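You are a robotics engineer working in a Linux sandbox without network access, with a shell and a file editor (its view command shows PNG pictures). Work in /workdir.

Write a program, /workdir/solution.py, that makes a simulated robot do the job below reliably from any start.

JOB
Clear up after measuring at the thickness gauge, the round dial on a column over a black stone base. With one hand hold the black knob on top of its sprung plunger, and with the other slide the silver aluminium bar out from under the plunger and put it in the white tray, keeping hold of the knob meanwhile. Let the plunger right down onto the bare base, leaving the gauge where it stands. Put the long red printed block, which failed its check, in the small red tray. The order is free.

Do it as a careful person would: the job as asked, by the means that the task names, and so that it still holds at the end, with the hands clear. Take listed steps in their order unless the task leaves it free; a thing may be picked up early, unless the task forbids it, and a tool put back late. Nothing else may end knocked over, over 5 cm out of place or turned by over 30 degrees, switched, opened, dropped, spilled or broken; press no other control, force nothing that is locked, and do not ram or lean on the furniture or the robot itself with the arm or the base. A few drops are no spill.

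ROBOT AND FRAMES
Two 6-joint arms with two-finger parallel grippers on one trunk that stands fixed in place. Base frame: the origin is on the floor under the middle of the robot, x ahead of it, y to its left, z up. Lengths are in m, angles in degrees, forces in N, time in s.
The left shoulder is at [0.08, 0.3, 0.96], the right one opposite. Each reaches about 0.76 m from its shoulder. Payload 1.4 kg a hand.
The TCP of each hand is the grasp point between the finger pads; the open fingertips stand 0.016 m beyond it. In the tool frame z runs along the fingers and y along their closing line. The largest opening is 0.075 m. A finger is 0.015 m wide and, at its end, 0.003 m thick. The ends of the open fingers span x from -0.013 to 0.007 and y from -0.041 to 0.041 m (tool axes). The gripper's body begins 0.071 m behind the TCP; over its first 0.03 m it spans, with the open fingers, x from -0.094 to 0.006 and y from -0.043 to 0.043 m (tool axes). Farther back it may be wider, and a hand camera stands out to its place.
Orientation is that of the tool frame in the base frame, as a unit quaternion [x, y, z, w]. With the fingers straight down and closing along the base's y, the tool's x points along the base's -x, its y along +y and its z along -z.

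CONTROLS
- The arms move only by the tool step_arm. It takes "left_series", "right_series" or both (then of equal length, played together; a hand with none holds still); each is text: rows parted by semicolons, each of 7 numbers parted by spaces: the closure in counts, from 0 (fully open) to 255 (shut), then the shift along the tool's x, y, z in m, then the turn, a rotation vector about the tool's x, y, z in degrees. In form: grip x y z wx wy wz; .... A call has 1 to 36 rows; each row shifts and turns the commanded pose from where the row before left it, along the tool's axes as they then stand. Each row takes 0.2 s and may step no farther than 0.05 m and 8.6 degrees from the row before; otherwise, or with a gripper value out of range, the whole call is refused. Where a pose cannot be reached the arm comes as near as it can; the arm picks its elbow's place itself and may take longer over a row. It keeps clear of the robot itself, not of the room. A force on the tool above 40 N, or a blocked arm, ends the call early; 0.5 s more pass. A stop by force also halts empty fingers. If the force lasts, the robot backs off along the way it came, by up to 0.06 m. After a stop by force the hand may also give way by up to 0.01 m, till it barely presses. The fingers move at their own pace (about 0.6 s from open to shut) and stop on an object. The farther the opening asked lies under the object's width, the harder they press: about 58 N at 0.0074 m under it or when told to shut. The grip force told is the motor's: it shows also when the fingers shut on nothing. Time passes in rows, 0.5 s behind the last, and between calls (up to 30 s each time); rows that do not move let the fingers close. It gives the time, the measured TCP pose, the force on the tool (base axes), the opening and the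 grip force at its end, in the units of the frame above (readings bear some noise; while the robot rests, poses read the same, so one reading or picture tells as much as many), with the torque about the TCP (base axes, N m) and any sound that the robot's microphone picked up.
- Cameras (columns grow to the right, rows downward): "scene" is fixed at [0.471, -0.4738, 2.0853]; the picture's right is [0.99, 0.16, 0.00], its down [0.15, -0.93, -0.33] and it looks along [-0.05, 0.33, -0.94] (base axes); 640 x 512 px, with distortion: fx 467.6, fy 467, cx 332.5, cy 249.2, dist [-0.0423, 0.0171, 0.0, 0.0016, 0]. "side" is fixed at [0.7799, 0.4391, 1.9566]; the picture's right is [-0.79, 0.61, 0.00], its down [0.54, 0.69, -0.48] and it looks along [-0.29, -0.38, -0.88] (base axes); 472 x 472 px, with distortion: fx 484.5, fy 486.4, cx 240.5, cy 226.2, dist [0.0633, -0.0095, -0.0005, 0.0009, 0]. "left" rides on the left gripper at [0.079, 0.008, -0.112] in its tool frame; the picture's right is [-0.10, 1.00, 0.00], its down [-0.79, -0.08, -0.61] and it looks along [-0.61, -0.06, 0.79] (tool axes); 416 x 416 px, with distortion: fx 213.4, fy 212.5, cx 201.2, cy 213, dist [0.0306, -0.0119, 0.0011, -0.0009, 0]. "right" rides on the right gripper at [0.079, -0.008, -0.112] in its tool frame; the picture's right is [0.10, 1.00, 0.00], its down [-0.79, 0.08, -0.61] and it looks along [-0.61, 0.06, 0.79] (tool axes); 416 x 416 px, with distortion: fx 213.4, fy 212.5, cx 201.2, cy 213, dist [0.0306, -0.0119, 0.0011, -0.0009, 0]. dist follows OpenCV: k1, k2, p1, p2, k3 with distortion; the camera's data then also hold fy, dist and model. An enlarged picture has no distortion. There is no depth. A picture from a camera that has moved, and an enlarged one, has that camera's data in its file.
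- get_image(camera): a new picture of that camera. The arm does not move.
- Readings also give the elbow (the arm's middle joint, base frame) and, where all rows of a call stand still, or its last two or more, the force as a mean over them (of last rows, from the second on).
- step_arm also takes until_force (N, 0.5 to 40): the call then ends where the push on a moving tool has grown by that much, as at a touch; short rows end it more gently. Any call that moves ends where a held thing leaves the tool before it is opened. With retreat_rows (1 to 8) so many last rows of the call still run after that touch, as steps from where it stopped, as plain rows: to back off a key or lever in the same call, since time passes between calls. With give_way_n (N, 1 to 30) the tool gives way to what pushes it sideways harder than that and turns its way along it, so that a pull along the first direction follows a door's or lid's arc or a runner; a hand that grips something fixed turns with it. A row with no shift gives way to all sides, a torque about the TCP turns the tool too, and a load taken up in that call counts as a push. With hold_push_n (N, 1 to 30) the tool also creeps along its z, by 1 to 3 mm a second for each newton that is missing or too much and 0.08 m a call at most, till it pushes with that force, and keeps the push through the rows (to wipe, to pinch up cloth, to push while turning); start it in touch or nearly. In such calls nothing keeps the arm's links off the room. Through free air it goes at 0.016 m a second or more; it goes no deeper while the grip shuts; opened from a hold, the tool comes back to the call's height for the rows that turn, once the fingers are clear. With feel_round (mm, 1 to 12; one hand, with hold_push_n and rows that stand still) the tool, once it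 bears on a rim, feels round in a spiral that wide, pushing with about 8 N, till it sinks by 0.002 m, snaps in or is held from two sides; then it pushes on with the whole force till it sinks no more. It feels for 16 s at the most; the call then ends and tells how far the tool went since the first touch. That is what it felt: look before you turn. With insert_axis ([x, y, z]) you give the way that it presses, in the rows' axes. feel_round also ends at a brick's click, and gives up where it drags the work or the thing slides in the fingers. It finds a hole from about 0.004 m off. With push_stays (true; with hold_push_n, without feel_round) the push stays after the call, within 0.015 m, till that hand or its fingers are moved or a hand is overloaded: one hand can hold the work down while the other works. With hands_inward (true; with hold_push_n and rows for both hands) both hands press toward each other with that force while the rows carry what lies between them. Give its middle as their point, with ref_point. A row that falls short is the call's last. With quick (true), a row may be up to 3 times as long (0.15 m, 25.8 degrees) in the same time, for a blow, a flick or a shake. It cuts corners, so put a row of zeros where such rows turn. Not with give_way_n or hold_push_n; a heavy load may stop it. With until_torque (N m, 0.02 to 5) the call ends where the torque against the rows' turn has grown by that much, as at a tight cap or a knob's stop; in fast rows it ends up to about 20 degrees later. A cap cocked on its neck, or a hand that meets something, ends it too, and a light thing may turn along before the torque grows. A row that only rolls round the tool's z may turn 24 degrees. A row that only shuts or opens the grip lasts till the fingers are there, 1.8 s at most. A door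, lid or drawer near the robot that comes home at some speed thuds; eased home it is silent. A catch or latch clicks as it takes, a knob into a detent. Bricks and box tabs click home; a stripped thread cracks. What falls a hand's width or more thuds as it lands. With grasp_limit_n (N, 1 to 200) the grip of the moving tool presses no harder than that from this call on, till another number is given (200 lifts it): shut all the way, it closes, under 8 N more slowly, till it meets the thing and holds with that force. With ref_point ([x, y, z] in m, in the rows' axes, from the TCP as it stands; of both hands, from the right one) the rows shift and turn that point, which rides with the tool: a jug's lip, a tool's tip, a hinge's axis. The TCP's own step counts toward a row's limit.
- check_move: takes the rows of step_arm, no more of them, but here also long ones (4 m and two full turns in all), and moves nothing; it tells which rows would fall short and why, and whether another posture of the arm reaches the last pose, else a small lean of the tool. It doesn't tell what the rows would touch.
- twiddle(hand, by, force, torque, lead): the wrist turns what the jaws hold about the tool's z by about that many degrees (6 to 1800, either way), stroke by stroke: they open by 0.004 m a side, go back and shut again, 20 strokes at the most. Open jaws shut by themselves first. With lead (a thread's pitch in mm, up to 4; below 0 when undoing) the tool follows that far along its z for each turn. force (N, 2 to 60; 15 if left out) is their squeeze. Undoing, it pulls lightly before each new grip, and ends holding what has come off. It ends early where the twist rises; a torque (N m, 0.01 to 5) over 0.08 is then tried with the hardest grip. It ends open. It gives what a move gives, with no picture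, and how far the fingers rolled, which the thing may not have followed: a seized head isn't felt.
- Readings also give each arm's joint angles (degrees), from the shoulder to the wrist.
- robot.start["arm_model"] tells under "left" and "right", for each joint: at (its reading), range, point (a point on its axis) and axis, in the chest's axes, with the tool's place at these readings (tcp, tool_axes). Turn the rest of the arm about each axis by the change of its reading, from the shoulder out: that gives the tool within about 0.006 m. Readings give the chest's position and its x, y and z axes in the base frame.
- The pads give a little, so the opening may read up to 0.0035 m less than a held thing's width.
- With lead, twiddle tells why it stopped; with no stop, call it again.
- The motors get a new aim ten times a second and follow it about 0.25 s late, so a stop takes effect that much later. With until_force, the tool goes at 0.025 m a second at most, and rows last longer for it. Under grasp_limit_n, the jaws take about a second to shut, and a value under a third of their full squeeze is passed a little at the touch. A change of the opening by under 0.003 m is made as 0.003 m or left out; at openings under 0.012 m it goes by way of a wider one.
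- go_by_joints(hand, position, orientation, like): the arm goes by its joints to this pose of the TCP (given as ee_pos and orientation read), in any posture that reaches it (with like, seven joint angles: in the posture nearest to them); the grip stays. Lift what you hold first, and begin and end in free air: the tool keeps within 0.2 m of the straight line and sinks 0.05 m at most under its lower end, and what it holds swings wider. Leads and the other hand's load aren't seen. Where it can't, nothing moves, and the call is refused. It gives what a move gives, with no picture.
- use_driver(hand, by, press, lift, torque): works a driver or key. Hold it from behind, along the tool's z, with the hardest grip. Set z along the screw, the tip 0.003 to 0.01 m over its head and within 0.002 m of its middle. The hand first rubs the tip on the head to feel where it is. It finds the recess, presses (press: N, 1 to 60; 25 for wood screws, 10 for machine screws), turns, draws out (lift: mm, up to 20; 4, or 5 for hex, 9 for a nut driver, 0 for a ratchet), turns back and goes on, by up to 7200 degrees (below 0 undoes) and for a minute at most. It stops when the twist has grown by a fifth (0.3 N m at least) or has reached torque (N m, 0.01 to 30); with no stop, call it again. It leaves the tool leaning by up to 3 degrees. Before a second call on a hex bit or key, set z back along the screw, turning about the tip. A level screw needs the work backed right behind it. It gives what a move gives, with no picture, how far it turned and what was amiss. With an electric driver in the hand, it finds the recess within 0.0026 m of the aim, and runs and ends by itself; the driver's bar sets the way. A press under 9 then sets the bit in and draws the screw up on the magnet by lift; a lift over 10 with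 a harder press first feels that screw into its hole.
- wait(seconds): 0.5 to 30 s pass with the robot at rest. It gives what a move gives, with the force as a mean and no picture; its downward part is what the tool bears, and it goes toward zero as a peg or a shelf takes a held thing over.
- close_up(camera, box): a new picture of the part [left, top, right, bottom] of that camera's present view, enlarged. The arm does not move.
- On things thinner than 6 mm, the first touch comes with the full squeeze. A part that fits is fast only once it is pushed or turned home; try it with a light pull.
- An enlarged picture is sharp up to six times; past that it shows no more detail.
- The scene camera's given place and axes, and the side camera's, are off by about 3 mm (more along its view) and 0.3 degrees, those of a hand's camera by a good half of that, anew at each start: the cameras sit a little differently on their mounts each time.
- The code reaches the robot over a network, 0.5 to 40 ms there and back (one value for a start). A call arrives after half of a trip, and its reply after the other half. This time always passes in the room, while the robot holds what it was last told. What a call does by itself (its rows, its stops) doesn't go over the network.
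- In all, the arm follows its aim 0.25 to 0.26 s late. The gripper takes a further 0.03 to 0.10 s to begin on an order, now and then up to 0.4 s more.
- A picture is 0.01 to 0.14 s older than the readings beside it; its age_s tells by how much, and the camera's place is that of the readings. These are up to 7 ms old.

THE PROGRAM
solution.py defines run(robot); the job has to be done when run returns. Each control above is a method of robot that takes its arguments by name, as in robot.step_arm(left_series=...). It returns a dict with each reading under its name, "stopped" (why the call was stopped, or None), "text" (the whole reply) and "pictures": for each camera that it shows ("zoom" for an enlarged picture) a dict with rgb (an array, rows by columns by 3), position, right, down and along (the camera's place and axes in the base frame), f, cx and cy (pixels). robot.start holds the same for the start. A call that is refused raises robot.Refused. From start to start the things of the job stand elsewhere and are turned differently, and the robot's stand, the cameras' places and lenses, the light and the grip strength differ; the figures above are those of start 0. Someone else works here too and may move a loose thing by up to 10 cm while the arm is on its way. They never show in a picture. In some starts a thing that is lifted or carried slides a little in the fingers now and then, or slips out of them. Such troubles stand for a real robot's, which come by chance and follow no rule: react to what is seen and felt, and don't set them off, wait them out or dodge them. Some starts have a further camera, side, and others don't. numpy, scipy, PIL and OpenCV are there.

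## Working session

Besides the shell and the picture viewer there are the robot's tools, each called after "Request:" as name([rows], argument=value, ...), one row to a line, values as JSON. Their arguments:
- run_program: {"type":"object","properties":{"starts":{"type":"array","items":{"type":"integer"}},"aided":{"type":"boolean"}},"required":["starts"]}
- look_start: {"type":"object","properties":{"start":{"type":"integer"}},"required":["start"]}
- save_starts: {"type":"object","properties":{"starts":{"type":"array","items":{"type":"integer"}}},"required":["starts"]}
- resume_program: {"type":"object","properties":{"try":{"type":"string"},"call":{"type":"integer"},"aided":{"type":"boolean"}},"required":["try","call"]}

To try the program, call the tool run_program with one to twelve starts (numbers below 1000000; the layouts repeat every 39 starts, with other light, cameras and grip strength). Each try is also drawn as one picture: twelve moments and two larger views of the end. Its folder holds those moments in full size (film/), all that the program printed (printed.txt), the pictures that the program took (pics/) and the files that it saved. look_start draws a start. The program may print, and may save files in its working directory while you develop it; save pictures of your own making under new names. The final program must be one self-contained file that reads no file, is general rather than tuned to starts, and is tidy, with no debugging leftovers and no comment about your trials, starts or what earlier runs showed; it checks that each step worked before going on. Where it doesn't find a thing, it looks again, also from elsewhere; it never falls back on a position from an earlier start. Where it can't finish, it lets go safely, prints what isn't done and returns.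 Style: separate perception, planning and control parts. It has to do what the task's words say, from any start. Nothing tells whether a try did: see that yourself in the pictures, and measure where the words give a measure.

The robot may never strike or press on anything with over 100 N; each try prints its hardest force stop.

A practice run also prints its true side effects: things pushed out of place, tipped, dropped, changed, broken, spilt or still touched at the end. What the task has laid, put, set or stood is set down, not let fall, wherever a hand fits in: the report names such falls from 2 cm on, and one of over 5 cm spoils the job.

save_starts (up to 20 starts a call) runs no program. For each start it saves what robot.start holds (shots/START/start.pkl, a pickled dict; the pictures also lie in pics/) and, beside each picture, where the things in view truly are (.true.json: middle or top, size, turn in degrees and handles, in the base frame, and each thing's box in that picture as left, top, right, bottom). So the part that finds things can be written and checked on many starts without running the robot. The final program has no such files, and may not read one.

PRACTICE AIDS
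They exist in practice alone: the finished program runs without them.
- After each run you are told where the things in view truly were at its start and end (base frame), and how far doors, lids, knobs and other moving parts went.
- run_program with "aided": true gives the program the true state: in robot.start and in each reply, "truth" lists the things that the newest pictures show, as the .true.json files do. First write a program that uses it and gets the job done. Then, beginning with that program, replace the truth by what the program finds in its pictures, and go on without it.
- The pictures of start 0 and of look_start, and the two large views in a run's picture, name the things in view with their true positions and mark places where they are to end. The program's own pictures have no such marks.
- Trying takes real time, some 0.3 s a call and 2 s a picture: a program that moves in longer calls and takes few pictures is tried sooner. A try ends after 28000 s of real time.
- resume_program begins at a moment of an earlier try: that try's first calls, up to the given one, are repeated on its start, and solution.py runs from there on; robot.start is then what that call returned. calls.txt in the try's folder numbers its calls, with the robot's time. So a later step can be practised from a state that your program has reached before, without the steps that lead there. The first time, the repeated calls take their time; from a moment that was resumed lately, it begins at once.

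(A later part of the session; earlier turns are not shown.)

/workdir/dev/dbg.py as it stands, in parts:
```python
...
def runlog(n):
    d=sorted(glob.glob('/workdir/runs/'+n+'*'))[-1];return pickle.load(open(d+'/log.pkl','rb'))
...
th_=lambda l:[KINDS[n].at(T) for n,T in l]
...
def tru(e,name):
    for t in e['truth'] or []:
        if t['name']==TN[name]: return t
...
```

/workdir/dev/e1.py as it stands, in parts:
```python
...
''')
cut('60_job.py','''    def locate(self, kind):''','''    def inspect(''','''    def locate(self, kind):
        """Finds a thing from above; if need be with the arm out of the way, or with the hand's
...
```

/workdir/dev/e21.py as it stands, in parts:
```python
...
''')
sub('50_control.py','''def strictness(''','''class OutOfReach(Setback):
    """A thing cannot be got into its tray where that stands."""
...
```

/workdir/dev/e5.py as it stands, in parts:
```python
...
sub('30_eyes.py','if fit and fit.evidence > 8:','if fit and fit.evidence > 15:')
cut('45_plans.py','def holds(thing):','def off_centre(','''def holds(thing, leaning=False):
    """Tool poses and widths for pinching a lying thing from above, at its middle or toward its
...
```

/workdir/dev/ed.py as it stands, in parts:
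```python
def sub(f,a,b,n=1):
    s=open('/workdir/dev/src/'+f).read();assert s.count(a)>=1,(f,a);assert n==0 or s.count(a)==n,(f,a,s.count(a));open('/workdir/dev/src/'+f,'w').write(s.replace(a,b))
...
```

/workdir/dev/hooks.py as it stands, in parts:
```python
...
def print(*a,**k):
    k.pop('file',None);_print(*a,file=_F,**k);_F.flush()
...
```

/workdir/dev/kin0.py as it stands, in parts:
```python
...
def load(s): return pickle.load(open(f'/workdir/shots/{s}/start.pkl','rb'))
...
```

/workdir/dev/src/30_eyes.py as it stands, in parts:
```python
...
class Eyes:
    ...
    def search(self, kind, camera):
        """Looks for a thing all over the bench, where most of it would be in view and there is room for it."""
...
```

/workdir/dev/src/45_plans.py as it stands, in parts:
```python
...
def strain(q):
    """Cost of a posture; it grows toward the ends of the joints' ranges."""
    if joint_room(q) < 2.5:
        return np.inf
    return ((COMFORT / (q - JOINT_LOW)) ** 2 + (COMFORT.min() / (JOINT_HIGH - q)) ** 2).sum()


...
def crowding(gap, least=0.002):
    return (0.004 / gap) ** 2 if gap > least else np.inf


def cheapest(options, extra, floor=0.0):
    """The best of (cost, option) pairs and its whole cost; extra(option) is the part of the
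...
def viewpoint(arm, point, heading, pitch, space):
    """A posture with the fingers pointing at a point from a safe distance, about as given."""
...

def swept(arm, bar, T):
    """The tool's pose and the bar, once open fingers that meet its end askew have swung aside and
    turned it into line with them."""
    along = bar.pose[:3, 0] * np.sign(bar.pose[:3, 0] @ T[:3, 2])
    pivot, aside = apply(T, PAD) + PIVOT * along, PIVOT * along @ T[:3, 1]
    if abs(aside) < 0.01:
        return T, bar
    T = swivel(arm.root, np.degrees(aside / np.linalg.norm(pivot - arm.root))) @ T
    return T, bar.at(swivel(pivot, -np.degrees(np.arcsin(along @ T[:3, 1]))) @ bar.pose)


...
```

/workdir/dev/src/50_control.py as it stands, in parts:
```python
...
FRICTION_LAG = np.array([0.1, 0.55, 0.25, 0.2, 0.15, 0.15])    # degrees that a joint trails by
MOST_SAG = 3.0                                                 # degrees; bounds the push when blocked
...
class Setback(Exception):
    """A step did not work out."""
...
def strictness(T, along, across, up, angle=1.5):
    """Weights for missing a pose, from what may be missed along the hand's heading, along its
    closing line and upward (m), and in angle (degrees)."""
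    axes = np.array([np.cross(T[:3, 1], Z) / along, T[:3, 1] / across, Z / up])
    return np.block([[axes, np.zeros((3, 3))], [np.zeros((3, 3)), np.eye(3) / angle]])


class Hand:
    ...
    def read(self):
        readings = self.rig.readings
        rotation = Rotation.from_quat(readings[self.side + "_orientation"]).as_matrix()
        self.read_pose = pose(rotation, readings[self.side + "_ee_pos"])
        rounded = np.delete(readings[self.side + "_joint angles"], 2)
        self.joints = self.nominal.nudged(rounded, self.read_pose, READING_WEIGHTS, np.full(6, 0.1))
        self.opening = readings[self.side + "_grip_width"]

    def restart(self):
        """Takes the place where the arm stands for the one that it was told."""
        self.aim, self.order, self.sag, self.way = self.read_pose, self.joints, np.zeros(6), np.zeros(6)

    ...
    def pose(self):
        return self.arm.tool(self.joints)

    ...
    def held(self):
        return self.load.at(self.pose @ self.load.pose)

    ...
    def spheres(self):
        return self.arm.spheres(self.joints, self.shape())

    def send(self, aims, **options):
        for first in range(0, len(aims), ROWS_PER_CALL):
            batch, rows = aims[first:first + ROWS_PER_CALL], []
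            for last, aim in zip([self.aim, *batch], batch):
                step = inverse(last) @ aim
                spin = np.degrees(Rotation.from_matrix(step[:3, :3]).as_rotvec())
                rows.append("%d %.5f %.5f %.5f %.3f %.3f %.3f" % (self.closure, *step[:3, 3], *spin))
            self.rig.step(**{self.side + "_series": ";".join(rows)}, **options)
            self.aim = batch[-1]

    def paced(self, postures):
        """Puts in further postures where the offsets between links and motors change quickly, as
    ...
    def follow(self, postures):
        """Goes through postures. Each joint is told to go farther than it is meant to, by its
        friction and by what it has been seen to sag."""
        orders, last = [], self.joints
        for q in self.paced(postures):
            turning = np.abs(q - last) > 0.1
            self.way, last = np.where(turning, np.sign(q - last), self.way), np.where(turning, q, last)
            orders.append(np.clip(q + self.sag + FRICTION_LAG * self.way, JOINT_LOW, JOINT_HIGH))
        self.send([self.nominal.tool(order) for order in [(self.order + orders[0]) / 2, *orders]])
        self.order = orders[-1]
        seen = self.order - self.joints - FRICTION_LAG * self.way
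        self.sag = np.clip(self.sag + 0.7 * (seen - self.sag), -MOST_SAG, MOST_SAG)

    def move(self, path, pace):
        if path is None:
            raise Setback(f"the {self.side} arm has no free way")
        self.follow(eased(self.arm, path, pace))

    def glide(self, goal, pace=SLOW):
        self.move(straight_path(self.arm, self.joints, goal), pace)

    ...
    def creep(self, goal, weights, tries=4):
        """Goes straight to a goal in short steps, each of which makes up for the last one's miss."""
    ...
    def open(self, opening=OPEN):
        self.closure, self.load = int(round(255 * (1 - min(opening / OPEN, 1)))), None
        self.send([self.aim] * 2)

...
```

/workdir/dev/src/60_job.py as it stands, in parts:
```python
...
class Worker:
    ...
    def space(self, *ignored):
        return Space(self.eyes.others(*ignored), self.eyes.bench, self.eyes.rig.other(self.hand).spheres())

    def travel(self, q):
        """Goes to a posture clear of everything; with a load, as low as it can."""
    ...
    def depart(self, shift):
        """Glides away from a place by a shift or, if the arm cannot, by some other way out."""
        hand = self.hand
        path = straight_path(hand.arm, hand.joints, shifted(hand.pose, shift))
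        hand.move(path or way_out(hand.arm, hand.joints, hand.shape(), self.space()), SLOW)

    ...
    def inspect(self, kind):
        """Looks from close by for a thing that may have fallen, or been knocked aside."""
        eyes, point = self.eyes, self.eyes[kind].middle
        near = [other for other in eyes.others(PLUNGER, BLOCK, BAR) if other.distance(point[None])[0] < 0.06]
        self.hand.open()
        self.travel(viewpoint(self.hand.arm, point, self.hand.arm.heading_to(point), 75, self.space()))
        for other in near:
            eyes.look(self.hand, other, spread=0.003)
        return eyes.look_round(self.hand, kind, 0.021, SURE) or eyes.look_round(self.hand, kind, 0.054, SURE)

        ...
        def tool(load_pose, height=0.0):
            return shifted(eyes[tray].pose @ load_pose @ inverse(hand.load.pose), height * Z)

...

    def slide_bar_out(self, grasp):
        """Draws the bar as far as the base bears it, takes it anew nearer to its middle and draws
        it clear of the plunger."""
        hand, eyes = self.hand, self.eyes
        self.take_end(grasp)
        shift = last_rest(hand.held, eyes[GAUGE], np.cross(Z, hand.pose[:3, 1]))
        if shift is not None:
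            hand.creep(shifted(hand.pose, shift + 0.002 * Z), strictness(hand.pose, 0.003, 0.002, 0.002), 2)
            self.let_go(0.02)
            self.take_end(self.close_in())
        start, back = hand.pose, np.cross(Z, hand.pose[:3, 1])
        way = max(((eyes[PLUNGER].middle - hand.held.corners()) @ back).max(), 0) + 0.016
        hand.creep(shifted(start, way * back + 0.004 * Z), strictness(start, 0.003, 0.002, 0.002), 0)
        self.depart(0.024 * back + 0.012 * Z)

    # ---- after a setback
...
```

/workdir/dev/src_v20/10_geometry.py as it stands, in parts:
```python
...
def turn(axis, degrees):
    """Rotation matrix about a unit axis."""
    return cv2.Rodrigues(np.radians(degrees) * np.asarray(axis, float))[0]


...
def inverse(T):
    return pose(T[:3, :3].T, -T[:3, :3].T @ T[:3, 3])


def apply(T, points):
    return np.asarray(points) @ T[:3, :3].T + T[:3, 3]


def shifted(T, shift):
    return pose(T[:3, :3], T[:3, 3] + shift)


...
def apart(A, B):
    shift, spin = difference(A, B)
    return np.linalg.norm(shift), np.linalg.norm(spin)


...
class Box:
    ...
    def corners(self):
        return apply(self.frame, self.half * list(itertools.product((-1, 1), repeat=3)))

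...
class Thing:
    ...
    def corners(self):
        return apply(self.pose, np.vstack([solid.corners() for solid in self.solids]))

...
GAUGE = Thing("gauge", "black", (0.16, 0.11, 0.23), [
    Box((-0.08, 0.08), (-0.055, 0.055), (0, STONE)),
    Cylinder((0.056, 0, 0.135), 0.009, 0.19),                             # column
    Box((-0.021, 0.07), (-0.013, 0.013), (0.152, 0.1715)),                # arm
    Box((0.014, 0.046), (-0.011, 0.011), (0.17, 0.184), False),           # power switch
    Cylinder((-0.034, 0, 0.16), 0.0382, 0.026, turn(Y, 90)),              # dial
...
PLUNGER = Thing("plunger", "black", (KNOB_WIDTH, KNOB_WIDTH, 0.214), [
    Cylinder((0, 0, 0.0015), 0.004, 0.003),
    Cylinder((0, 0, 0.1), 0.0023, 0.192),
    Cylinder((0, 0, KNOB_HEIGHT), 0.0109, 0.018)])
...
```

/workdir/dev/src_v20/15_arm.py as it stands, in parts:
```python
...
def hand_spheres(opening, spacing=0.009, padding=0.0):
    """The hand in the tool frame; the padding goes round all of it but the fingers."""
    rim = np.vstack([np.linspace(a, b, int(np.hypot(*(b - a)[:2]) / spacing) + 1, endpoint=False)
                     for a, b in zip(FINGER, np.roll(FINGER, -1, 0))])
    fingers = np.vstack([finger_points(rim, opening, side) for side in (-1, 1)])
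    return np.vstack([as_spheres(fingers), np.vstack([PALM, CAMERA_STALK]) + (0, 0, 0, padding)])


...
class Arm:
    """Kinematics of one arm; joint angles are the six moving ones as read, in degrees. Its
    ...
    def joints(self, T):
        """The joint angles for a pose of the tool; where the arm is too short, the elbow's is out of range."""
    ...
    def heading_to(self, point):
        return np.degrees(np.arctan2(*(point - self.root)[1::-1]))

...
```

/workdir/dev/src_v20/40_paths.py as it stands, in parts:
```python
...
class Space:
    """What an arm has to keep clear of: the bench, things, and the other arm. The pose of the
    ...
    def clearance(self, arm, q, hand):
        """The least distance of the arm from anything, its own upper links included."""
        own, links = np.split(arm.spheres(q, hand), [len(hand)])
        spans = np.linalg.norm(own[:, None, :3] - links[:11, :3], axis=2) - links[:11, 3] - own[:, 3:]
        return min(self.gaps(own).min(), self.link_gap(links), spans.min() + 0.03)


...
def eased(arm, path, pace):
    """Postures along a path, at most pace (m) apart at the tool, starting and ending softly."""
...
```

```bash
cd /workdir/dev; export OMP_NUM_THREADS=1; cat > /tmp/f.py <<'E'
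from dbg import *
A=Arm('left')
for n,t0 in (('028_start498',248.8),('029_start576',271.9),('039_start824',91.8)):
    L=runlog(n);F=[f for f in L['follow'] if f[0]=='left']
    b=[f for f in F if f[1]<=t0][-1];E=A.tool(b[3])@inverse(A.tool(b[6]))
    print(n,'at event',apart(A.tool(b[3]),A.tool(b[6])))
    for f in [f for f in F if f[1]>t0][:4]:
        print('  ',f[1],'as thought',np.round(f[6]-f[3],1),'if reset',np.round(A.joints(E@A.tool(f[6]))-f[3],1))
    R=[f for f in L['follow'] if f[0]=='right']
    for f in [f for f in R if f[1]<=t0][-2:]+[f for f in R if f[1]>t0][:3]: print('   right',f[1],np.round(f[2][-1]),np.round(f[6]-f[3],1))
worst=[]
for f in sorted(glob.glob('/workdir/runs/03*/log.pkl')):
    L=pickle.load(open(f,'rb'))
    d=[(apart(A.tool(x[2][-1]),A.tool(x[3]))[0],x[1]) for x in L['follow']]
    e=[(apart(A.tool(x[6]),A.tool(x[3]))) for x in L['follow']]
    if d: print(f.split('/')[3],'miss %.3f at %.0f'%max(d),'cmd-meas',np.round(np.max(e,0),3))
E
PYTHONPATH=.:$PYTHONPATH python /tmp/f.py
```

```text
028_start498 at event (np.float64(0.02012820090587773), np.float64(3.1989547977615924))
   252.3 as thought [ 0.  -3.7  1.5  4.2  0.1 -0.1] if reset [ 0.1 -3.9  1.   1.8 -0.1  0. ]
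   257.6 as thought [ 1.5  0.5 -8.5 10.4  3.1  0.6] if reset [-0.1 -1.3 -3.8  5.4  0.1  0.1]
   right 234.1 [-27.  15. 111.   6.  82.  -7.] [ 0.1 -0.9 -0.7  0.5  0.1 -0.2]
   right 237.8 [  0. -15. 110.  55.  90.   0.] [ 0.  -0.6 -0.2  0.5  0.3  0.1]
   right 258.5 [  0. -15. 110.  55.  90.   0.] [-0.   0.4 -0.1  0.4  0.4  0.1]
029_start576 at event (np.float64(0.02004537307985618), np.float64(3.0476711778215013))
   275.6 as thought [-0.1 -3.3  0.9  4.6  0.1  0.2] if reset [-0.  -3.6  0.3  2.4 -0.2  0.2]
   280.6 as thought [ 1.   0.8 -8.2 10.1  2.7  0.5] if reset [-0.4 -0.9 -4.1  5.6 -0.   0.1]
   325.5 as thought [ 1.4  1.8 -9.2 10.   3.   0.4] if reset [ 0.1  0.1 -5.1  5.5  0.4  0.1]
   right 258.0 [-26.  15. 112.   5.  84.  -4.] [-0.1 -0.8 -0.7  0.9 -0.3 -0.1]
   right 261.6 [  0. -15. 110.  55.  90.   0.] [-0.   0.2 -1.   0.9 -0.  -0. ]
   right 281.5 [  0. -15. 110.  55.  90.   0.] [-0.1  0.8 -0.9  0.4 -0.2 -0.2]
   right 286.5 [ -4.  -4. 138. -11. 128.  24.] [-0.5  0.4  0.6 -0.7  0.2  0.1]
   right 290.8 [-22.   6. 133. -20. 113.  14.] [-0.3  0.5 -0.4 -0.8 -0.3 -0.3]
039_start824 at event (np.float64(0.02111558953362943), np.float64(2.312298492051472))
   101.1 as thought [ 1.   0.9  3.7 -6.  -0.4  1.2] if reset [-0.9 -0.5 -0.9  1.2  0.3  0.5]
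   105.6 as thought [ 2.2  0.7  4.7 -5.9 -0.1  2.3] if reset [-1.8 -0.4 -0.8  1.1  0.1 -0.4]
   111.2 as thought [ 0.1  0.8  4.  -6.  -1.1 -1.3] if reset [-0.4 -0.9 -0.2  1.3 -0.2 -0.4]
   118.1 as thought [ 0.8  2.1  1.6 -4.1 -1.   0.3] if reset [-1.1  0.3 -0.9  1.4 -0.2 -0.3]
   right 71.5 [-40. -15. 110.  55.  90.   0.] [-0.3 -0.4 -0.1  0.1 -0.1 -0. ]
   right 77.8 [ 25. -15. 110.  55.  90.   0.] [-0.1 -0.2  0.4  0.2 -0.1 -0.5]
   right 103.1 [  0. -15. 110.  55.  90.   0.] [ 0.  -0.5 -0.   0.4  0.1  0.2]
   right 108.1 [-40. -15. 110.  55.  90.   0.] [-0.1  0.2 -0.3  0.1 -0.   0.1]
   right 114.4 [ 25. -15. 110.  55.  90.   0.] [ 0.1 -0.6  0.2  0.2 -0.  -0.4]
030_start517 miss 0.007 at 106 cmd-meas [0.009 1.503]
030_start556 miss 0.007 at 56 cmd-meas [0.01  1.468]
031_start556 miss 0.016 at 157 cmd-meas [0.023 2.163]
031_start595 miss 0.017 at 118 cmd-meas [0.02  1.918]
032_start556 miss 0.012 at 120 cmd-meas [0.012 1.582]
032_start595 miss 0.005 at 35 cmd-meas [0.01  1.458]
033_start556 miss 0.009 at 344 cmd-meas [0.018 1.897]
033_start634 miss 0.012 at 186 cmd-meas [0.023 2.829]
034_start556 miss 0.011 at 297 cmd-meas [0.027 3.398]
035_start589 miss 0.013 at 36 cmd-meas [0.024 4.145]
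035_start592 miss 0.014 at 98 cmd-meas [0.022 3.999]
035_start615 miss 0.015 at 246 cmd-meas [0.021 3.45 ]
035_start617 miss 0.012 at 167 cmd-meas [0.019 3.05 ]
035_start673 miss 0.011 at 112 cmd-meas [0.028 3.516]
035_start712 miss 0.008 at 63 cmd-meas [0.012 1.69 ]
038_start823 miss 0.035 at 386 cmd-meas [0.034 4.865]
038_start824 miss 0.011 at 288 cmd-meas [0.022 4.254]
039_start743 miss 0.009 at 63 cmd-meas [0.019 2.931]
039_start748 miss 0.010 at 232 cmd-meas [0.021 3.426]
039_start824 miss 0.021 at 101 cmd-meas [0.036 3.533]
```

```bash
cd /workdir/dev; export OMP_NUM_THREADS=1; cat > /tmp/e.py <<'E'
from ed import *
sub('50_control.py','''    def send(self, aims, **options):
        for first''','''    def send(self, aims, **options):
        """Gives whether the robot has taken all the aims; it gives up one that is out of its reach."""
        for first''')
sub('50_control.py','''            self.aim = batch[-1]

''','''            if any(name.startswith(self.side + " hand out of reach") for name in self.rig.readings):
                self.restart()
                return False
            self.aim = batch[-1]
        return True

''')
sub('50_control.py','''        self.send([self.nominal.tool(order) for order in [(self.order + orders[0]) / 2, *orders]])
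        self.order = orders[-1]
        seen = self.order - self.joints - FRICTION_LAG * self.way
        self.sag = np.clip(self.sag + 0.7 * (seen - self.sag), -MOST_SAG, MOST_SAG)
''','''        if self.send([self.nominal.tool(order) for order in [(self.order + orders[0]) / 2, *orders]]):
            self.order = orders[-1]
            seen = self.order - self.joints - FRICTION_LAG * self.way
            self.sag = np.clip(self.sag + 0.7 * (seen - self.sag), -MOST_SAG, MOST_SAG)
''')
sub('50_control.py','''        self.follow(eased(self.arm, path, pace))
''','''        self.follow(eased(self.arm, path, pace))
        if apart(self.pose, self.arm.tool(path[-1]))[0] > 0.04:
            raise Setback(f"the {self.side} arm falls short")
''')
sub('60_job.py','''        self.hand.open()
        self.travel(viewpoint(self.hand.arm, point, self.hand.arm.heading_to(point), 75, self.space()))
        for other in near:''','''        q = viewpoint(self.hand.arm, point, self.hand.arm.heading_to(point), 75, self.space())
        if q is None:
            return False
        self.hand.open()
        self.travel(q)
        for other in near:''')
sub('60_job.py','''        start, back = hand.pose, np.cross(Z, hand.pose[:3, 1])
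        way = max(((eyes[PLUNGER].middle - hand.held.corners()) @ back).max(), 0) + 0.016
        hand.creep(shifted(start, way * back + 0.004 * Z), strictness(start, 0.003, 0.002, 0.002), 0)
        self.depart(0.024 * back + 0.012 * Z)
''','''        drawing, leaving = way_off(hand.arm, hand.pose, hand.held, eyes[PLUNGER], self.space())
        hand.creep(shifted(hand.pose, drawing), strictness(hand.pose, 0.003, 0.002, 0.002), 0)
        self.depart(leaving)
''')
sub('45_plans.py','''def swept(arm, bar, T):''','''def way_off(arm, T, bar, plunger, space):
    """The shifts that draw the held bar clear of the plunger, and then away. They lead back along
    the hand's heading, or as far aside as there is room for where that keeps the bar over the bench."""
    options, hand = [], hand_spheres(bar.size[1])
    for angle in range(-60, 61, 10):
        way = turn(Z, angle) @ np.cross(Z, T[:3, 1])
        length = max(((plunger.middle - bar.corners()) @ way).max(), 0) + 0.016
        shifts = np.array([length * way + 0.004 * Z, 0.024 * way + 0.012 * Z])
        from_edge = apply(inverse(space.bench), bar.middle + shifts.sum(0))[0]
        options.append((abs(angle) / 60 + max(0.035 - from_edge, 0) / 0.01, shifts))

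    def extra(shifts):
        stops = [arm.joints(shifted(T, shift)) for shift in (shifts[0] / 2, shifts[0], shifts.sum(0))]
        return max(strain(q) / 4 + crowding(space.clearance(arm, q, hand)) for q in stops)

    best, _ = cheapest(options, extra)
    return options[len(options) // 2][1] if best is None else best


def swept(arm, bar, T):''')
E
PYTHONPATH=.:$PYTHONPATH python /tmp/e.py; cat > /tmp/f.py <<'E'
from dbg import *
import re
done=set()
for f in sorted(glob.glob('/workdir/runs/*/log.pkl'))[::-1]:
    s=int(re.search(r'start(\d+)',f).group(1))
    if s%39 in done and s%39 not in (4,7,32,30,10): continue
    txt=open(f.replace('.pkl','.txt')).read().split('\n')
    i=[k for k,l in enumerate(txt) if ' slide_bar_out' in l]
    if not i: continue
    j=[k for k in range(i[0],len(txt)) if ' depart' in txt[k]]
    if not j: continue
    lk=[l for l in txt[i[0]:j[0]] if 'look#' in l]
    if not lk: continue
    done.add(s%39)
    n=int(re.search(r'look#(\d+)',lk[-1]).group(1));L=pickle.load(open(f,'rb'));e=L['fits'][n]
    side=e['cam'];T=e['hands'][side][0];q=e['hands'][side][2]
    th={t.name:t for t in th_(e['start'])+th_(e['bl'])}
    if 'bar' not in th: continue
    arm=Arm(side)
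    # shift the nominal arm onto the calibrated pose
    err=np.zeros(12);err[6:9]=T[:3,3]-arm.tool(q)[:3,3];arm=Arm(side,err)
    bench=th['gauge'].pose@pose(place=-GAUGE.size[0]/2*X);o='left' if side=='right' else 'right'
    sp=Space([t for n,t in th.items() if n!='bar'],bench,Arm(o).spheres(e['hands'][o][2],hand_spheres(0.02)))
    w=way_off(arm,T,th['bar'],th['plunger'],sp);back=np.cross(Z,T[:3,1])
    ang=np.degrees(np.arctan2(np.cross(back,w[1])[2],back@w[1]))
    hand=hand_spheres(0.02)
    print(f.split('/')[3],s%39,side,'angle %.0f'%ang,'len %.3f'%np.linalg.norm(w[0]),'from',np.round(apply(inverse(bench),th['bar'].middle)[:2],3),'to',np.round(apply(inverse(bench),th['bar'].middle+w.sum(0))[:2],3),'gaps',[round(float(sp.clearance(arm,arm.joints(shifted(T,x)),hand)),4) for x in (0*Z,w[0]/2,w[0],w.sum(0))],flush=True)
E
PYTHONPATH=.:$PYTHONPATH python /tmp/f.py
```

```text
039_start824 5 left angle 0 len 0.033 from [0.049 0.043] to [0.049 0.1  ] gaps [0.0059, 0.0164, 0.0181, 0.0315]
039_start748 7 left angle -50 len 0.042 from [0.016 0.033] to [0.038 0.096] gaps [0.0186, 0.0306, 0.0483, 0.0521]
039_start743 2 left angle 0 len 0.038 from [0.058 0.039] to [0.057 0.1  ] gaps [0.0097, 0.0226, 0.0267, 0.0404]
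038_start823 4 left angle -60 len 0.038 from [0.016 0.032] to [0.04  0.089] gaps [0.0203, 0.0276, 0.0409, 0.0483]
035_start673 10 right angle -0 len 0.034 from [ 0.048 -0.043] to [ 0.049 -0.1  ] gaps [0.0057, 0.0199, 0.0225, 0.0273]
035_start617 32 left angle -60 len 0.038 from [0.013 0.034] to [0.04  0.089] gaps [0.021, 0.0284, 0.0418, 0.0596]
035_start615 30 right angle 0 len 0.038 from [ 0.051 -0.039] to [ 0.051 -0.1  ] gaps [0.0046, 0.0205, 0.0298, 0.0388]
035_start592 7 left angle -50 len 0.044 from [0.021 0.029] to [0.043 0.094] gaps [0.0141, 0.0281, 0.0477, 0.0569]
035_start589 4 left angle -50 len 0.043 from [0.023 0.027] to [0.039 0.091] gaps [0.0129, 0.0236, 0.0419, 0.045]
034_start556 10 right angle -0 len 0.033 from [ 0.052 -0.043] to [ 0.051 -0.1  ] gaps [0.0051, 0.0191, 0.0334, 0.06]
033_start634 10 right angle 0 len 0.034 from [ 0.054 -0.042] to [ 0.054 -0.1  ] gaps [0.0065, 0.0202, 0.0348, 0.0588]
029_start576 30 right angle -0 len 0.035 from [ 0.052 -0.042] to [ 0.052 -0.1  ] gaps [0.0066, 0.0215, 0.0309, 0.04]
029_start498 30 right angle 0 len 0.035 from [ 0.055 -0.041] to [ 0.054 -0.1  ] gaps [0.0044, 0.0182, 0.0274, 0.0365]
028_start537 30 right angle 0 len 0.034 from [ 0.055 -0.042] to [ 0.055 -0.1  ] gaps [0.0053, 0.0194, 0.0287, 0.0373]
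028_start498 30 right angle 0 len 0.037 from [ 0.054 -0.04 ] to [ 0.053 -0.1  ] gaps [0.0063, 0.0217, 0.0339, 0.0433]
026_start537 30 right angle -0 len 0.033 from [ 0.053 -0.043] to [ 0.053 -0.1  ] gaps [0.0063, 0.0202, 0.0343, 0.0609]
026_start498 30 right angle 0 len 0.037 from [ 0.054 -0.04 ] to [ 0.053 -0.1  ] gaps [0.0056, 0.0209, 0.0366, 0.0608]
025_start535 28 left angle 0 len 0.036 from [0.054 0.04 ] to [0.055 0.1  ] gaps [0.0054, 0.0202, 0.0246, 0.0309]
025_start521 14 left angle 0 len 0.033 from [0.049 0.043] to [0.049 0.1  ] gaps [0.0058, 0.0198, 0.0232, 0.0305]
025_start508 1 left angle 0 len 0.035 from [0.054 0.042] to [0.053 0.1  ] gaps [0.0048, 0.0181, 0.0228, 0.033]
024_start477 9 left angle 0 len 0.036 from [0.051 0.041] to [0.052 0.1  ] gaps [0.0065, 0.0218, 0.0353, 0.0476]
019_start461 32 left angle -50 len 0.041 from [0.017 0.032] to [0.037 0.094] gaps [0.0218, 0.0311, 0.0476, 0.0634]
019_start436 7 left angle -40 len 0.046 from [0.022 0.028] to [0.033 0.097] gaps [0.0123, 0.029, 0.0483, 0.0473]
019_start433 4 left angle -60 len 0.039 from [0.018 0.031] to [0.042 0.089] gaps [0.0164, 0.0236, 0.0382, 0.0485]
019_start397 7 left angle -50 len 0.043 from [0.023 0.03 ] to [0.044 0.093] gaps [0.012, 0.0265, 0.0454, 0.0439]
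019_start394 4 left angle -50 len 0.041 from [0.019 0.031] to [0.036 0.093] gaps [0.0158, 0.0263, 0.0427, 0.0446]
018_start428 38 left angle -0 len 0.033 from [0.05  0.043] to [0.05 0.1 ] gaps [0.0058, 0.0156, 0.0304, 0.0375]
018_start427 37 left angle -0 len 0.035 from [0.055 0.041] to [0.056 0.1  ] gaps [0.0076, 0.0219, 0.0345, 0.0331]
018_start426 36 left angle -50 len 0.087 from [0.18  0.348] to [0.074 0.381] gaps [0.0533, 0.0457, 0.0415, 0.0587]
018_start422 32 left angle -50 len 0.032 from [0.027 0.035] to [0.037 0.09 ] gaps [0.0161, 0.0241, 0.0379, 0.0616]
018_start406 16 left angle 0 len 0.039 from [0.052 0.041] to [0.034 0.101] gaps [0.0069, 0.0199, 0.0176, 0.0294]
018_start397 7 left angle -30 len 0.065 from [0.053 0.013] to [0.044 0.101] gaps [0.0612, 0.0693, 0.0703, 0.0704]
018_start394 4 left angle -30 len 0.066 from [0.053 0.012] to [0.038 0.101] gaps [0.0599, 0.0692, 0.0702, 0.0703]
018_start393 3 left angle 0 len 0.035 from [0.051 0.041] to [0.051 0.1  ] gaps [0.0069, 0.018, 0.0192, 0.0324]
017_start308 35 left angle 10 len 0.036 from [0.05  0.042] to [0.039 0.101] gaps [0.0042, 0.0159, 0.009, 0.0282]
017_start307 34 left angle 0 len 0.034 from [0.053 0.042] to [0.053 0.1  ] gaps [0.008, 0.0224, 0.037, 0.0538]
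017_start302 29 left angle 0 len 0.036 from [0.051 0.04 ] to [0.051 0.1  ] gaps [0.0063, 0.0217, 0.0373, 0.0403]
017_start300 27 left angle 10 len 0.037 from [0.054 0.042] to [0.043 0.102] gaps [0.0083, 0.0172, 0.0191, 0.0315]
017_start299 26 left angle -0 len 0.035 from [0.051 0.041] to [0.052 0.1  ] gaps [0.0075, 0.0178, 0.02, 0.0377]
016_start306 33 left angle 0 len 0.033 from [0.054 0.044] to [0.054 0.1  ] gaps [0.0055, 0.0192, 0.0332, 0.0487]
016_start304 31 left angle 0 len 0.035 from [0.051 0.041] to [0.051 0.1  ] gaps [0.0072, 0.0167, 0.0198, 0.0332]
015_start266 32 left angle -50 len 0.035 from [0.031 0.031] to [0.042 0.089] gaps [0.0094, 0.0219, 0.0378, 0.0595]
015_start259 25 left angle 0 len 0.036 from [0.051 0.04 ] to [0.051 0.1  ] gaps [0.0063, 0.0166, 0.0186, 0.0303]
015_start258 24 left angle 0 len 0.034 from [0.052 0.042] to [0.051 0.1  ] gaps [0.0081, 0.0226, 0.0311, 0.0346]
015_start257 23 left angle 10 len 0.037 from [0.056 0.042] to [0.045 0.102] gaps [0.0056, 0.0201, 0.033, 0.037]
015_start256 22 left angle -0 len 0.035 from [0.05  0.041] to [0.05 0.1 ] gaps [0.007, 0.0219, 0.0371, 0.0406]
015_start255 21 left angle 0 len 0.035 from [0.052 0.041] to [0.052 0.1  ] gaps [0.0078, 0.0225, 0.0375, 0.0412]
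015_start254 20 left angle 0 len 0.034 from [0.051 0.042] to [0.051 0.1  ] gaps [0.0054, 0.0196, 0.0341, 0.0323]
015_start253 19 left angle -0 len 0.035 from [0.05  0.041] to [0.049 0.1  ] gaps [0.0081, 0.0179, 0.0194, 0.0308]
015_start241 7 left angle -40 len 0.038 from [0.031 0.032] to [0.039 0.094] gaps [0.0105, 0.0282, 0.0464, 0.0471]
015_start238 4 left angle -60 len 0.029 from [0.012 0.042] to [0.031 0.091] gaps [0.0287, 0.0344, 0.0436, 0.0531]
014_start227 32 left angle -50 len 0.034 from [0.027 0.034] to [0.038 0.09 ] gaps [0.0129, 0.0242, 0.039, 0.0616]
014_start202 7 left angle -50 len 0.032 from [0.023 0.039] to [0.038 0.092] gaps [0.0191, 0.0305, 0.0445, 0.0492]Traceback (most recent call last):
  File "/tmp/f.py", line 7, in <module>
    txt=open(f.replace('.pkl','.txt')).read().split('\n')
        ~~~~^^^^^^^^^^^^^^^^^^^^^^^^^^
FileNotFoundError: [Errno 2] No such file or directory: '/workdir/runs/008_start8/log.txt'
```

```bash
cd /workdir/dev; PYTHONPATH=.:$PYTHONPATH python -c "
from ed import *
sub('45_plans.py','options.append((abs(angle) / 60 + max(0.035','options.append((abs(angle) / 25 + max(0.035')
"; grep -n "move_tray r red" -B6 -A75 ../runs/039_start748/log.txt | cut -c1-190 | head -130
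```

```text
147- 166.6 trace r block
148- 166.6 locate r block
149- 166.6 pick r block,red tray
150- 166.6 locate r red tray
151- 166.6 SETBACK the block or the red tray is out of reach
152- 166.6 stand_down r 
153: 166.6 move_tray r red tray
154- 174.7    open r [] 75.0 0.1
155- 174.7 view r red tray
156- 176.9   look#102 r red tray 1 [0.8] [332] corr [ 5.9  9.5 -6.2] [ 0.2  1.3 -1. ] own [-0.4 -0.7  1. ]
157- 176.9 reach_down r red tray
158- 178.7    open r ['28.0'] 28.3 0.0
159- 180.8   look#103 r red tray 1 [0.81] [355] corr [ 4.2 -0.6 -0.9] [-0.2 -0.2 -0.4] own [-0.6  0.2  0.4]
160- 180.8 align r red tray
161- 182.1    creep r 1 len 7 off [2.6] F [6.7, -7.1, 0.9]
162- 182.1   look#104 r red tray 1 [0.79] [377] corr [ 2.7  2.4 -0.9] [ 0.2 -0.  -0.3] own [-0.5 -0.3  0.4]
163- 183.3    creep r 1 len 7 off [1.8] F [-6.7, 8.4, -2.9]
164- 183.3   look#105 r red tray 1 [0.77] [375] corr [-0.6  0.2 -1.4] [ 0.1 -0.  -0.1] own [ 0.3 -0.1  0.2]
165- 183.3 descend r 
166- 185.4    settle r 1 [-0.3  1.  -5.1] -> [ 1.6 -1.5  2.2] 0.7
167- 185.4    creep r 2 len 6 off [1.1 2.3] F [-8.0, 10.4, -1.6]
168- 186.3    creep r 1 len 4 off [1.4] F [-1.8, 2.3, 2.4]
169- 187.2    creep r 1 len 7 off [0.4] F [-2.3, 3.0, 1.3]
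170- 188.4    creep r 1 len 4 off [0.9] F [-9.0, 12.6, -0.2]
171- 188.4 take r red tray
172- 191.4    grip r (20,) 2.0 18.1
173- 196.9    creep r 6 len 35 off [1.1 1.1 1.6 0.6 0.9 0.8] F [6.6, -7.5, -0.9]
174- 198.0    open r ['20.0'] 20.0 0.1
175- 198.0 rise_from r red tray
176- 199.9    creep r 2 len 12 off [3.4 4.2] F [-4.4, 7.5, -2.7]
177- 199.9 depart r 
178- 201.4   look#106 r red tray 1 [0.72] [290] corr [-0.8 -0.9  0.6] [-0.2  0.  -0.1] own [ 0.7 -0.   0.1]
179- 201.4 park r 
180- 208.1 put r block,red tray
181- 208.1 trace r block
182- 208.1 locate r block
183- 208.1 pick r block,red tray
184- 208.1 locate r red tray
185- 208.1    plan choose_grasp w40 o75 hp[20. 35.] x0
186- 210.2    open r [] 75.0 0.1
187- 210.2 view r block
188- 214.2   look#108 r block 1 [0.82] [270] corr [-3.7 -7.9  5.9] [-0.3  0.3 -1. ] own [ 1.1  2.3 -0.2]
189- 214.2    plan choose_grasp w40 o75 hp[20. 35.] x0
190- 214.2 reach_down r block
191- 216.0    open r ['75.0'] 75.0 0.1
192- 217.8   look#109 r block 1 [0.9] [314] corr [ 2.2  0.1 -1.3] [-0.1 -0.2 -0.3] own [-0.2 -0.   0.2]
193- 217.8 align r block
194- 219.0    creep r 1 len 8 off [2.9] F [4.7, -0.7, -0.6]
195- 222.6    settle r 4 [ 0.6 -0.7  6.7] -> [ 0.9 -0.1  2.2] 1.0
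196- 222.6   look#110 r block 1 [0.81] [343] corr [ 1.3  1.4 -1.2] [-0.   0.2  0. ] own [-0.3 -0.2  0.1]
197- 223.8    settle r 1 [-0.8 -1.7  3.5] -> [-1.  -0.7  1.6] 0.7
198- 223.8   look#111 r block 1 [0.8] [361] corr [0.2 0.5 0.2] [0. 0. 0.] own [-0.1 -0.2  0. ]
199- 223.8 descend r 
200- 225.1    creep r 1 len 7 off [1.1] F [-3.5, 2.3, -0.7]
201- 227.0    settle r 1 [-1.1 -0.2 -5.7] -> [ 0.3 -0.8 -0.8] 0.3
202- 227.0    creep r 2 len 5 off [1.7 0.7] F [-2.4, 1.1, 1.7]
203- 227.9    creep r 1 len 8 off [0.1] F [2.5, -0.7, 1.2]
204- 227.9 take r block
205- 230.2    grip r (40,) 39.2 34.9
206- 230.2 depart r 
207- 232.1 lay r red tray
208- 232.1 carry_over r red tray
209- 237.0    load 0.79/83 [3.  0.  1.2] 0.3
210- 237.0   look#112 r red tray 1 [0.85] [214] corr [ 0.5  4.4 -2.6] [ 0.6 -0.4  0.5] own [ 0.  -0.4  0. ]
211- 237.0 align r red tray
212- 239.2    creep r 2 len 10 off [2.9 0.3] F [1.2, -0.1, 0.6]
213- 239.2    load 0.93/104 [ 1.3  0.1 -0.2] 0.2
214- 239.2   look#113 r red tray 1 [0.86] [242] corr [ 1.6 -0.1  0.1] [-0.2 -0.   0.1] own [-0.2  0.  -0.1]
215- 243.3    settle r 4 [-3.5 -0.7 -0.3] -> [-0.2  0.8 -0.9] 0.8
216- 243.3    load 0.88/110 [ 0.2 -0.1  0.1] 0.2
217- 243.3   look#114 r red tray 1 [0.84] [248] corr [-0.6 -0.4 -0.9] [ 0.   0.1 -0. ] own [ 0.2  0.2 -0.1]
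218- 244.5    settle r 1 [ 0.4  1.6 -0.1] -> [-1.3 -0.1  0.8] 1.0
219- 244.5    load 0.87/113 [ 0.1 -0.1 -0.1] 0.1
220- 244.5   look#115 r red tray 1 [0.85] [252] corr [-0.8 -1.1  0.1] [-0.  -0.1 -0.1] own [ 0.5  0.4 -0.1]
221- 245.8    settle r 1 [-0.1  1.5  0.8] -> [-0.3  0.4  0.8] 0.8
222- 245.8    load 0.91/113 [-0.1 -0.1  0.2] 0.1
223- 245.8   look#116 r red tray 1 [0.84] [252] corr [-0.2  0.1 -0.2] [ 0.  0. -0.] own [ 0.1 -0.   0. ]
224- 245.8 descend r 
225- 248.4    settle r 1 [ 1.  -0.5  3.9] -> [0.5 0.2 2.5] 0.8
226- 248.4    creep r 2 len 8 off [1.1 0.6] F [3.9, -5.1, -1.5]
227- 249.4    creep r 1 len 4 off [1.] F [2.9, -4.1, 0.0]
228- 251.2    settle r 1 [ 0.5 -1.6  4.2] -> [-0.8  0.2 -1.2] 0.4
```

```bash
cd /workdir/dev; export OMP_NUM_THREADS=1; sed -n 228,250p ../runs/039_start748/log.txt | cut -c1-190; cat > /tmp/f.py <<'E'
from dbg import *
L=runlog('039_start748');last=None
for k,e in enumerate(L['fits']):
    t=tru(e,'red tray')
    if t:
        c=np.round(t['centre'],3).tolist()+[round(t['yaw'])]
        if c!=last: print(k,e['t'],c,[np.round(T[:2,3],3) for n,T in e['end']+e['bl'] if n=='red tray'])
        last=c
E
PYTHONPATH=.:$PYTHONPATH python /tmp/f.py
```

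```text
 251.2    settle r 1 [ 0.5 -1.6  4.2] -> [-0.8  0.2 -1.2] 0.4
 251.2    creep r 2 len 8 off [1.9 0.1] F [7.7, -10.8, -1.6]
 252.1    creep r 1 len 8 off [0.5] F [4.6, -6.2, -0.5]
 252.1 let_go r 
 253.0    open r ['43.0'] 43.0 0.1
 253.0 rise_from r red tray
 255.1    creep r 2 len 12 off [1.2 0.4] F [1.8, -2.0, -2.9]
 255.1 depart r 
 256.0   look#117 r red tray 1 [0.76] [184] corr [1.2 0.6 0.1] [-0.1  0.   0.1] own [-0.9 -0.1 -0.2]
 256.0   round#118 0.021 False 0.79/38 [ 0.575 -0.721  0.876] tilt 0
 256.0 trace r block
 256.0 inspect r block
 258.2    open r [] 75.0 0.0
 261.2   look#119 r red tray 1 [0.81] [258] corr [-2.1 -0.2  2.6] [-0.2 -0.3  0.1] own [ 0.5 -0.1 -0.6]
 261.2   round#120 0.021 True 0.94/160 [ 0.575 -0.717  0.876] tilt 1
 261.2 stand_down l 
 261.2 stand_down r 
 261.2    plan end_grasp w20 o49 hp[-163.   26.] x48 c4.9
 261.2    plan end_grasp w20 o61 hp[-148.   16.] x48 c13.0
 261.2 park l 
 265.5 locate l white tray
 265.5 park l 
 267.6 park r 
0 23.4 [0.596, -0.72, 0.873, -164] []
100 166.6 [0.569, -0.773, 0.873, -162] [array([ 0.589, -0.759])]
102 176.9 [0.565, -0.782, 0.873, -162] [array([ 0.596, -0.749])]
106 201.4 [0.544, -0.761, 0.873, 177] [array([ 0.576, -0.72 ])]
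117 256.0 [0.542, -0.761, 0.873, 176] [array([ 0.572, -0.722])]
```

```bash
cd /workdir; ls runs/039_start748 | grep -v "^fit"; cat runs/039_start748/printed.txt | tail -30; ls runs/039_start748/pics | head -5; ls runs/039_start748/pics | wc -l
```

```text
calls.txt
film
film.png
log.pkl
log.txt
pics
printed.txt
solution.py
  58.2 the left arm does not reach that far
 166.6 the block or the red tray is out of reach
 166.6 the block is out of reach
 166.6 the block or the red tray is out of reach
 336.9 the white tray is out of reach
 510.3 a move ended early (stopped in row 8 (left hand): the held thing left the tool; the comman
 589.4 the left arm does not reach that far
 609.1 the bar is not to be seen
 610.1 the left arm does not reach that far
 611.0 the left arm does not reach that far
 612.0 the left arm does not reach that far
 612.9 the left arm does not reach that far
 613.9 the left arm does not reach that far
 614.8 the left arm does not reach that far
 615.8 the left arm does not reach that far
NOT DONE putting the bar in the white tray the left arm does not reach that far
000_left.json
000_left.png
000_right.json
000_right.png
000_scene.json
510
```

```bash
cd /workdir/dev; export OMP_NUM_THREADS=1; cat > /tmp/f.py <<'E'
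from dbg import *
L=runlog('039_start748');last=None
for k,e in enumerate(L['fits'][:103]):
    t=tru(e,'red tray')
    if t: print(k,e['t'],e['cam'],np.round(t['centre'],3).tolist()+[round(t['yaw'])],[np.round(T[:2,3],3) for n,T in e['end']+e['bl'] if n=='red tray'])
E
PYTHONPATH=.:$PYTHONPATH python /tmp/f.py | tail -22; sed -n 128,152p ../runs/039_start748/log.txt | cut -c1-160
```

```text
81 127.4 left [0.596, -0.72, 0.873, -164] [array([0.711, 0.319])]
82 131.9 left [0.596, -0.72, 0.873, -164] [array([0.515, 0.715])]
83 139.1 right [0.596, -0.72, 0.873, -164] [array([ 0.665, -0.554])]
84 139.1 right [0.596, -0.72, 0.873, -164] [array([ 0.647, -0.571])]
85 139.1 right [0.596, -0.72, 0.873, -164] [array([ 0.651, -0.541])]
86 139.1 right [0.596, -0.72, 0.873, -164] [array([ 0.664, -0.534])]
87 139.1 right [0.596, -0.72, 0.873, -164] [array([ 0.757, -0.05 ])]
88 139.1 right [0.596, -0.72, 0.873, -164] [array([ 0.769, -0.06 ])]
89 139.1 right [0.596, -0.72, 0.873, -164] [array([ 0.643, -0.522])]
90 144.1 right [0.596, -0.72, 0.873, -164] [array([ 0.746, -0.064])]
91 144.1 right [0.596, -0.72, 0.873, -164] [array([ 0.836, -0.187])]
92 144.1 right [0.596, -0.72, 0.873, -164] [array([0.724, 0.345])]
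93 144.1 right [0.596, -0.72, 0.873, -164] [array([ 0.709, -0.095])]
94 144.1 right [0.596, -0.72, 0.873, -164] [array([ 0.707, -0.055])]
95 144.1 right [0.596, -0.72, 0.873, -164] [array([ 0.831, -0.178])]
96 148.8 right [0.596, -0.72, 0.873, -164] [array([0.726, 0.324])]
97 148.8 right [0.596, -0.72, 0.873, -164] [array([0.726, 0.294])]
98 148.8 right [0.596, -0.72, 0.873, -164] [array([0.692, 0.29 ])]
99 162.2 right [0.596, -0.72, 0.873, -164] [array([ 0.616, -0.699])]
100 166.6 right [0.569, -0.773, 0.873, -162] [array([ 0.589, -0.759])]
101 166.6 right [0.569, -0.773, 0.873, -162] [array([ 0.589, -0.759])]
102 176.9 right [0.565, -0.782, 0.873, -162] [array([ 0.596, -0.749])]
 139.1   examine#89 right red tray 0.13 [ 0.633 -0.521  0.873] 60 [0.13]
 144.1   examine#90 right red tray 0.05 [ 0.741 -0.069  0.873] 20 [0.16]
 144.1   examine#91 right red tray 0.38 [ 0.82  -0.192  0.873] 3 [0.38]
 144.1   examine#92 right red tray 0.00 [0.714 0.335 0.873] -83 [0.69]
 144.1   examine#93 right red tray 0.03 [ 0.713 -0.095  0.873] 89 [0.19]
 144.1   examine#94 right red tray 0.03 [ 0.708 -0.058  0.873] -40 [0.09]
 144.1   examine#95 right red tray 0.39 [ 0.818 -0.169  0.873] 59 [0.39]
 148.8   examine#96 right red tray 0.05 [0.725 0.323 0.873] 48 [0.26]
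 148.8   examine#97 right red tray 0.16 [0.717 0.303 0.873] -4 [0.39]
 148.8   examine#98 right red tray 0.08 [0.693 0.29  0.873] 41 [0.19]
 162.2   examine#99 right red tray 0.82 [ 0.613 -0.698  0.873] 18 [0.82]
 162.2 view r red tray
 166.6   look#101 r red tray 1 [0.86] [185] corr [ 8.  18.5  0.6] [ 0.7 -0.5  2. ] own [-1.2 -4.1  0.4]
 166.6 SETBACK the block or the red tray is out of reach
 166.6 stand_down l 
 166.6 SETBACK the block is out of reach
 166.6 recover l 
 166.6 recover r 
 166.6 put r block,red tray
 166.6 trace r block
 166.6 locate r block
 166.6 pick r block,red tray
 166.6 locate r red tray
 166.6 SETBACK the block or the red tray is out of reach
 166.6 stand_down r 
```

```bash
cd /workdir; grep -E " 20[0-9]\.[0-9] s" runs/039_start748/calls.txt; head -3 runs/039_start748/calls.txt; printf 'def run(robot):\n    pass\n' > solution.py
```

```text
187 201.4 s step_arm
188 201.4 s close_up
189 203.7 s step_arm
190 208.1 s step_arm
1 2.1 s step_arm
2 5.5 s step_arm
3 8.6 s step_arm
```

Request:
resume_program(try="039_start748", call=190)

```text
start 748: the program ran to its end; ended at 208 s after 0 calls; force stops 0; side effects: reject tray was pushed out of place; picture: runs/040_start748/film.png
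truly, at the start (base frame, m): thickness gauge lifting knob middle [0.497, -0.37, 1.087], slid to 0.0195 (shut 0.0, open 0.04); profile offcut middle [0.502, -0.36, 0.91], turned -90.0 degrees; flake tray middle [0.656, -0.219, 0.88], turned 177.0 degrees; rough printed block middle [0.665, -0.595, 0.872], turned -144.0 degrees; red parts tray middle [0.596, -0.72, 0.873], turned -164.0 degrees; assembly bench swatches drawer middle [0.646, 0.28, 0.745], slid to 0.0 (shut 0.0, open 0.33); flexible printed bumper middle [0.75, 0.32, 0.87]; flexible printed bumper middle [0.75, 0.22, 0.87]; thickness gauge zero button middle [0.48, -0.37, 1.003], slid to -0.0 (shut 0.0, open 0.003); thickness gauge middle [0.53, -0.37, 0.975], turned -90.0 degrees; spool rewinder crank middle [0.835, 0.287, 0.934], turned to 0.0 degrees (shut 0.0, open 360.0); printed housing middle [0.79, 0.1, 0.869], turned -90.0 degrees
truly, at the end (base frame, m): thickness gauge lifting knob middle [0.497, -0.37, 1.087], slid to 0.0195 (shut 0.0, open 0.04); profile offcut middle [0.502, -0.36, 0.91], turned -90.0 degrees; flake tray middle [0.656, -0.219, 0.88], turned 177.0 degrees; rough printed block middle [0.665, -0.595, 0.872], turned -144.0 degrees; red parts tray middle [0.544, -0.761, 0.873], turned 177.0 degrees; thickness gauge zero button middle [0.48, -0.37, 1.003], slid to -0.0 (shut 0.0, open 0.003); thickness gauge power switch middle [0.56, -0.37, 1.037], turned to -12.0 degrees (shut -12.0, open 12.0); thickness gauge middle [0.53, -0.37, 0.975], turned -90.0 degrees
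truly, parts that move: thickness gauge lifting knob slides from 0 (shut) to 40 (open) mm: 19.5 at the start, 19.5 to 19.5 on the way, 19.5 at the end; assembly bench swatches drawer slides from 0 (shut) to 330 (open) mm: 0 at the start, 0 to 0 on the way, 0 at the end; thickness gauge zero button slides from 0 (shut) to 3 (open) mm: -0 at the start, -0 to -0 on the way, -0 at the end; spool rewinder crank turns from 0 (shut) to 360 (open) degrees: 0 at the start, 0 to 0 on the way, 0 at the end; thickness gauge power switch turns from -12 (shut) to 12 (open) degrees: -12 at the start, -12 to -12 on the way, -12 at the end; assembly bench fittings drawer slides from 0 (shut) to 330 (open) mm: 0 at the start, 0 to 0 on the way, 0 at the end; second printed roller bearing slides from 0 (shut) to 6 (open) mm: 0 at the start, 0 to 0 on the way, 0 at the end; first printed roller bearing slides from 0 (shut) to 6 (open) mm: 0 at the start, 0 to 0 on the way, 0 at the end
```

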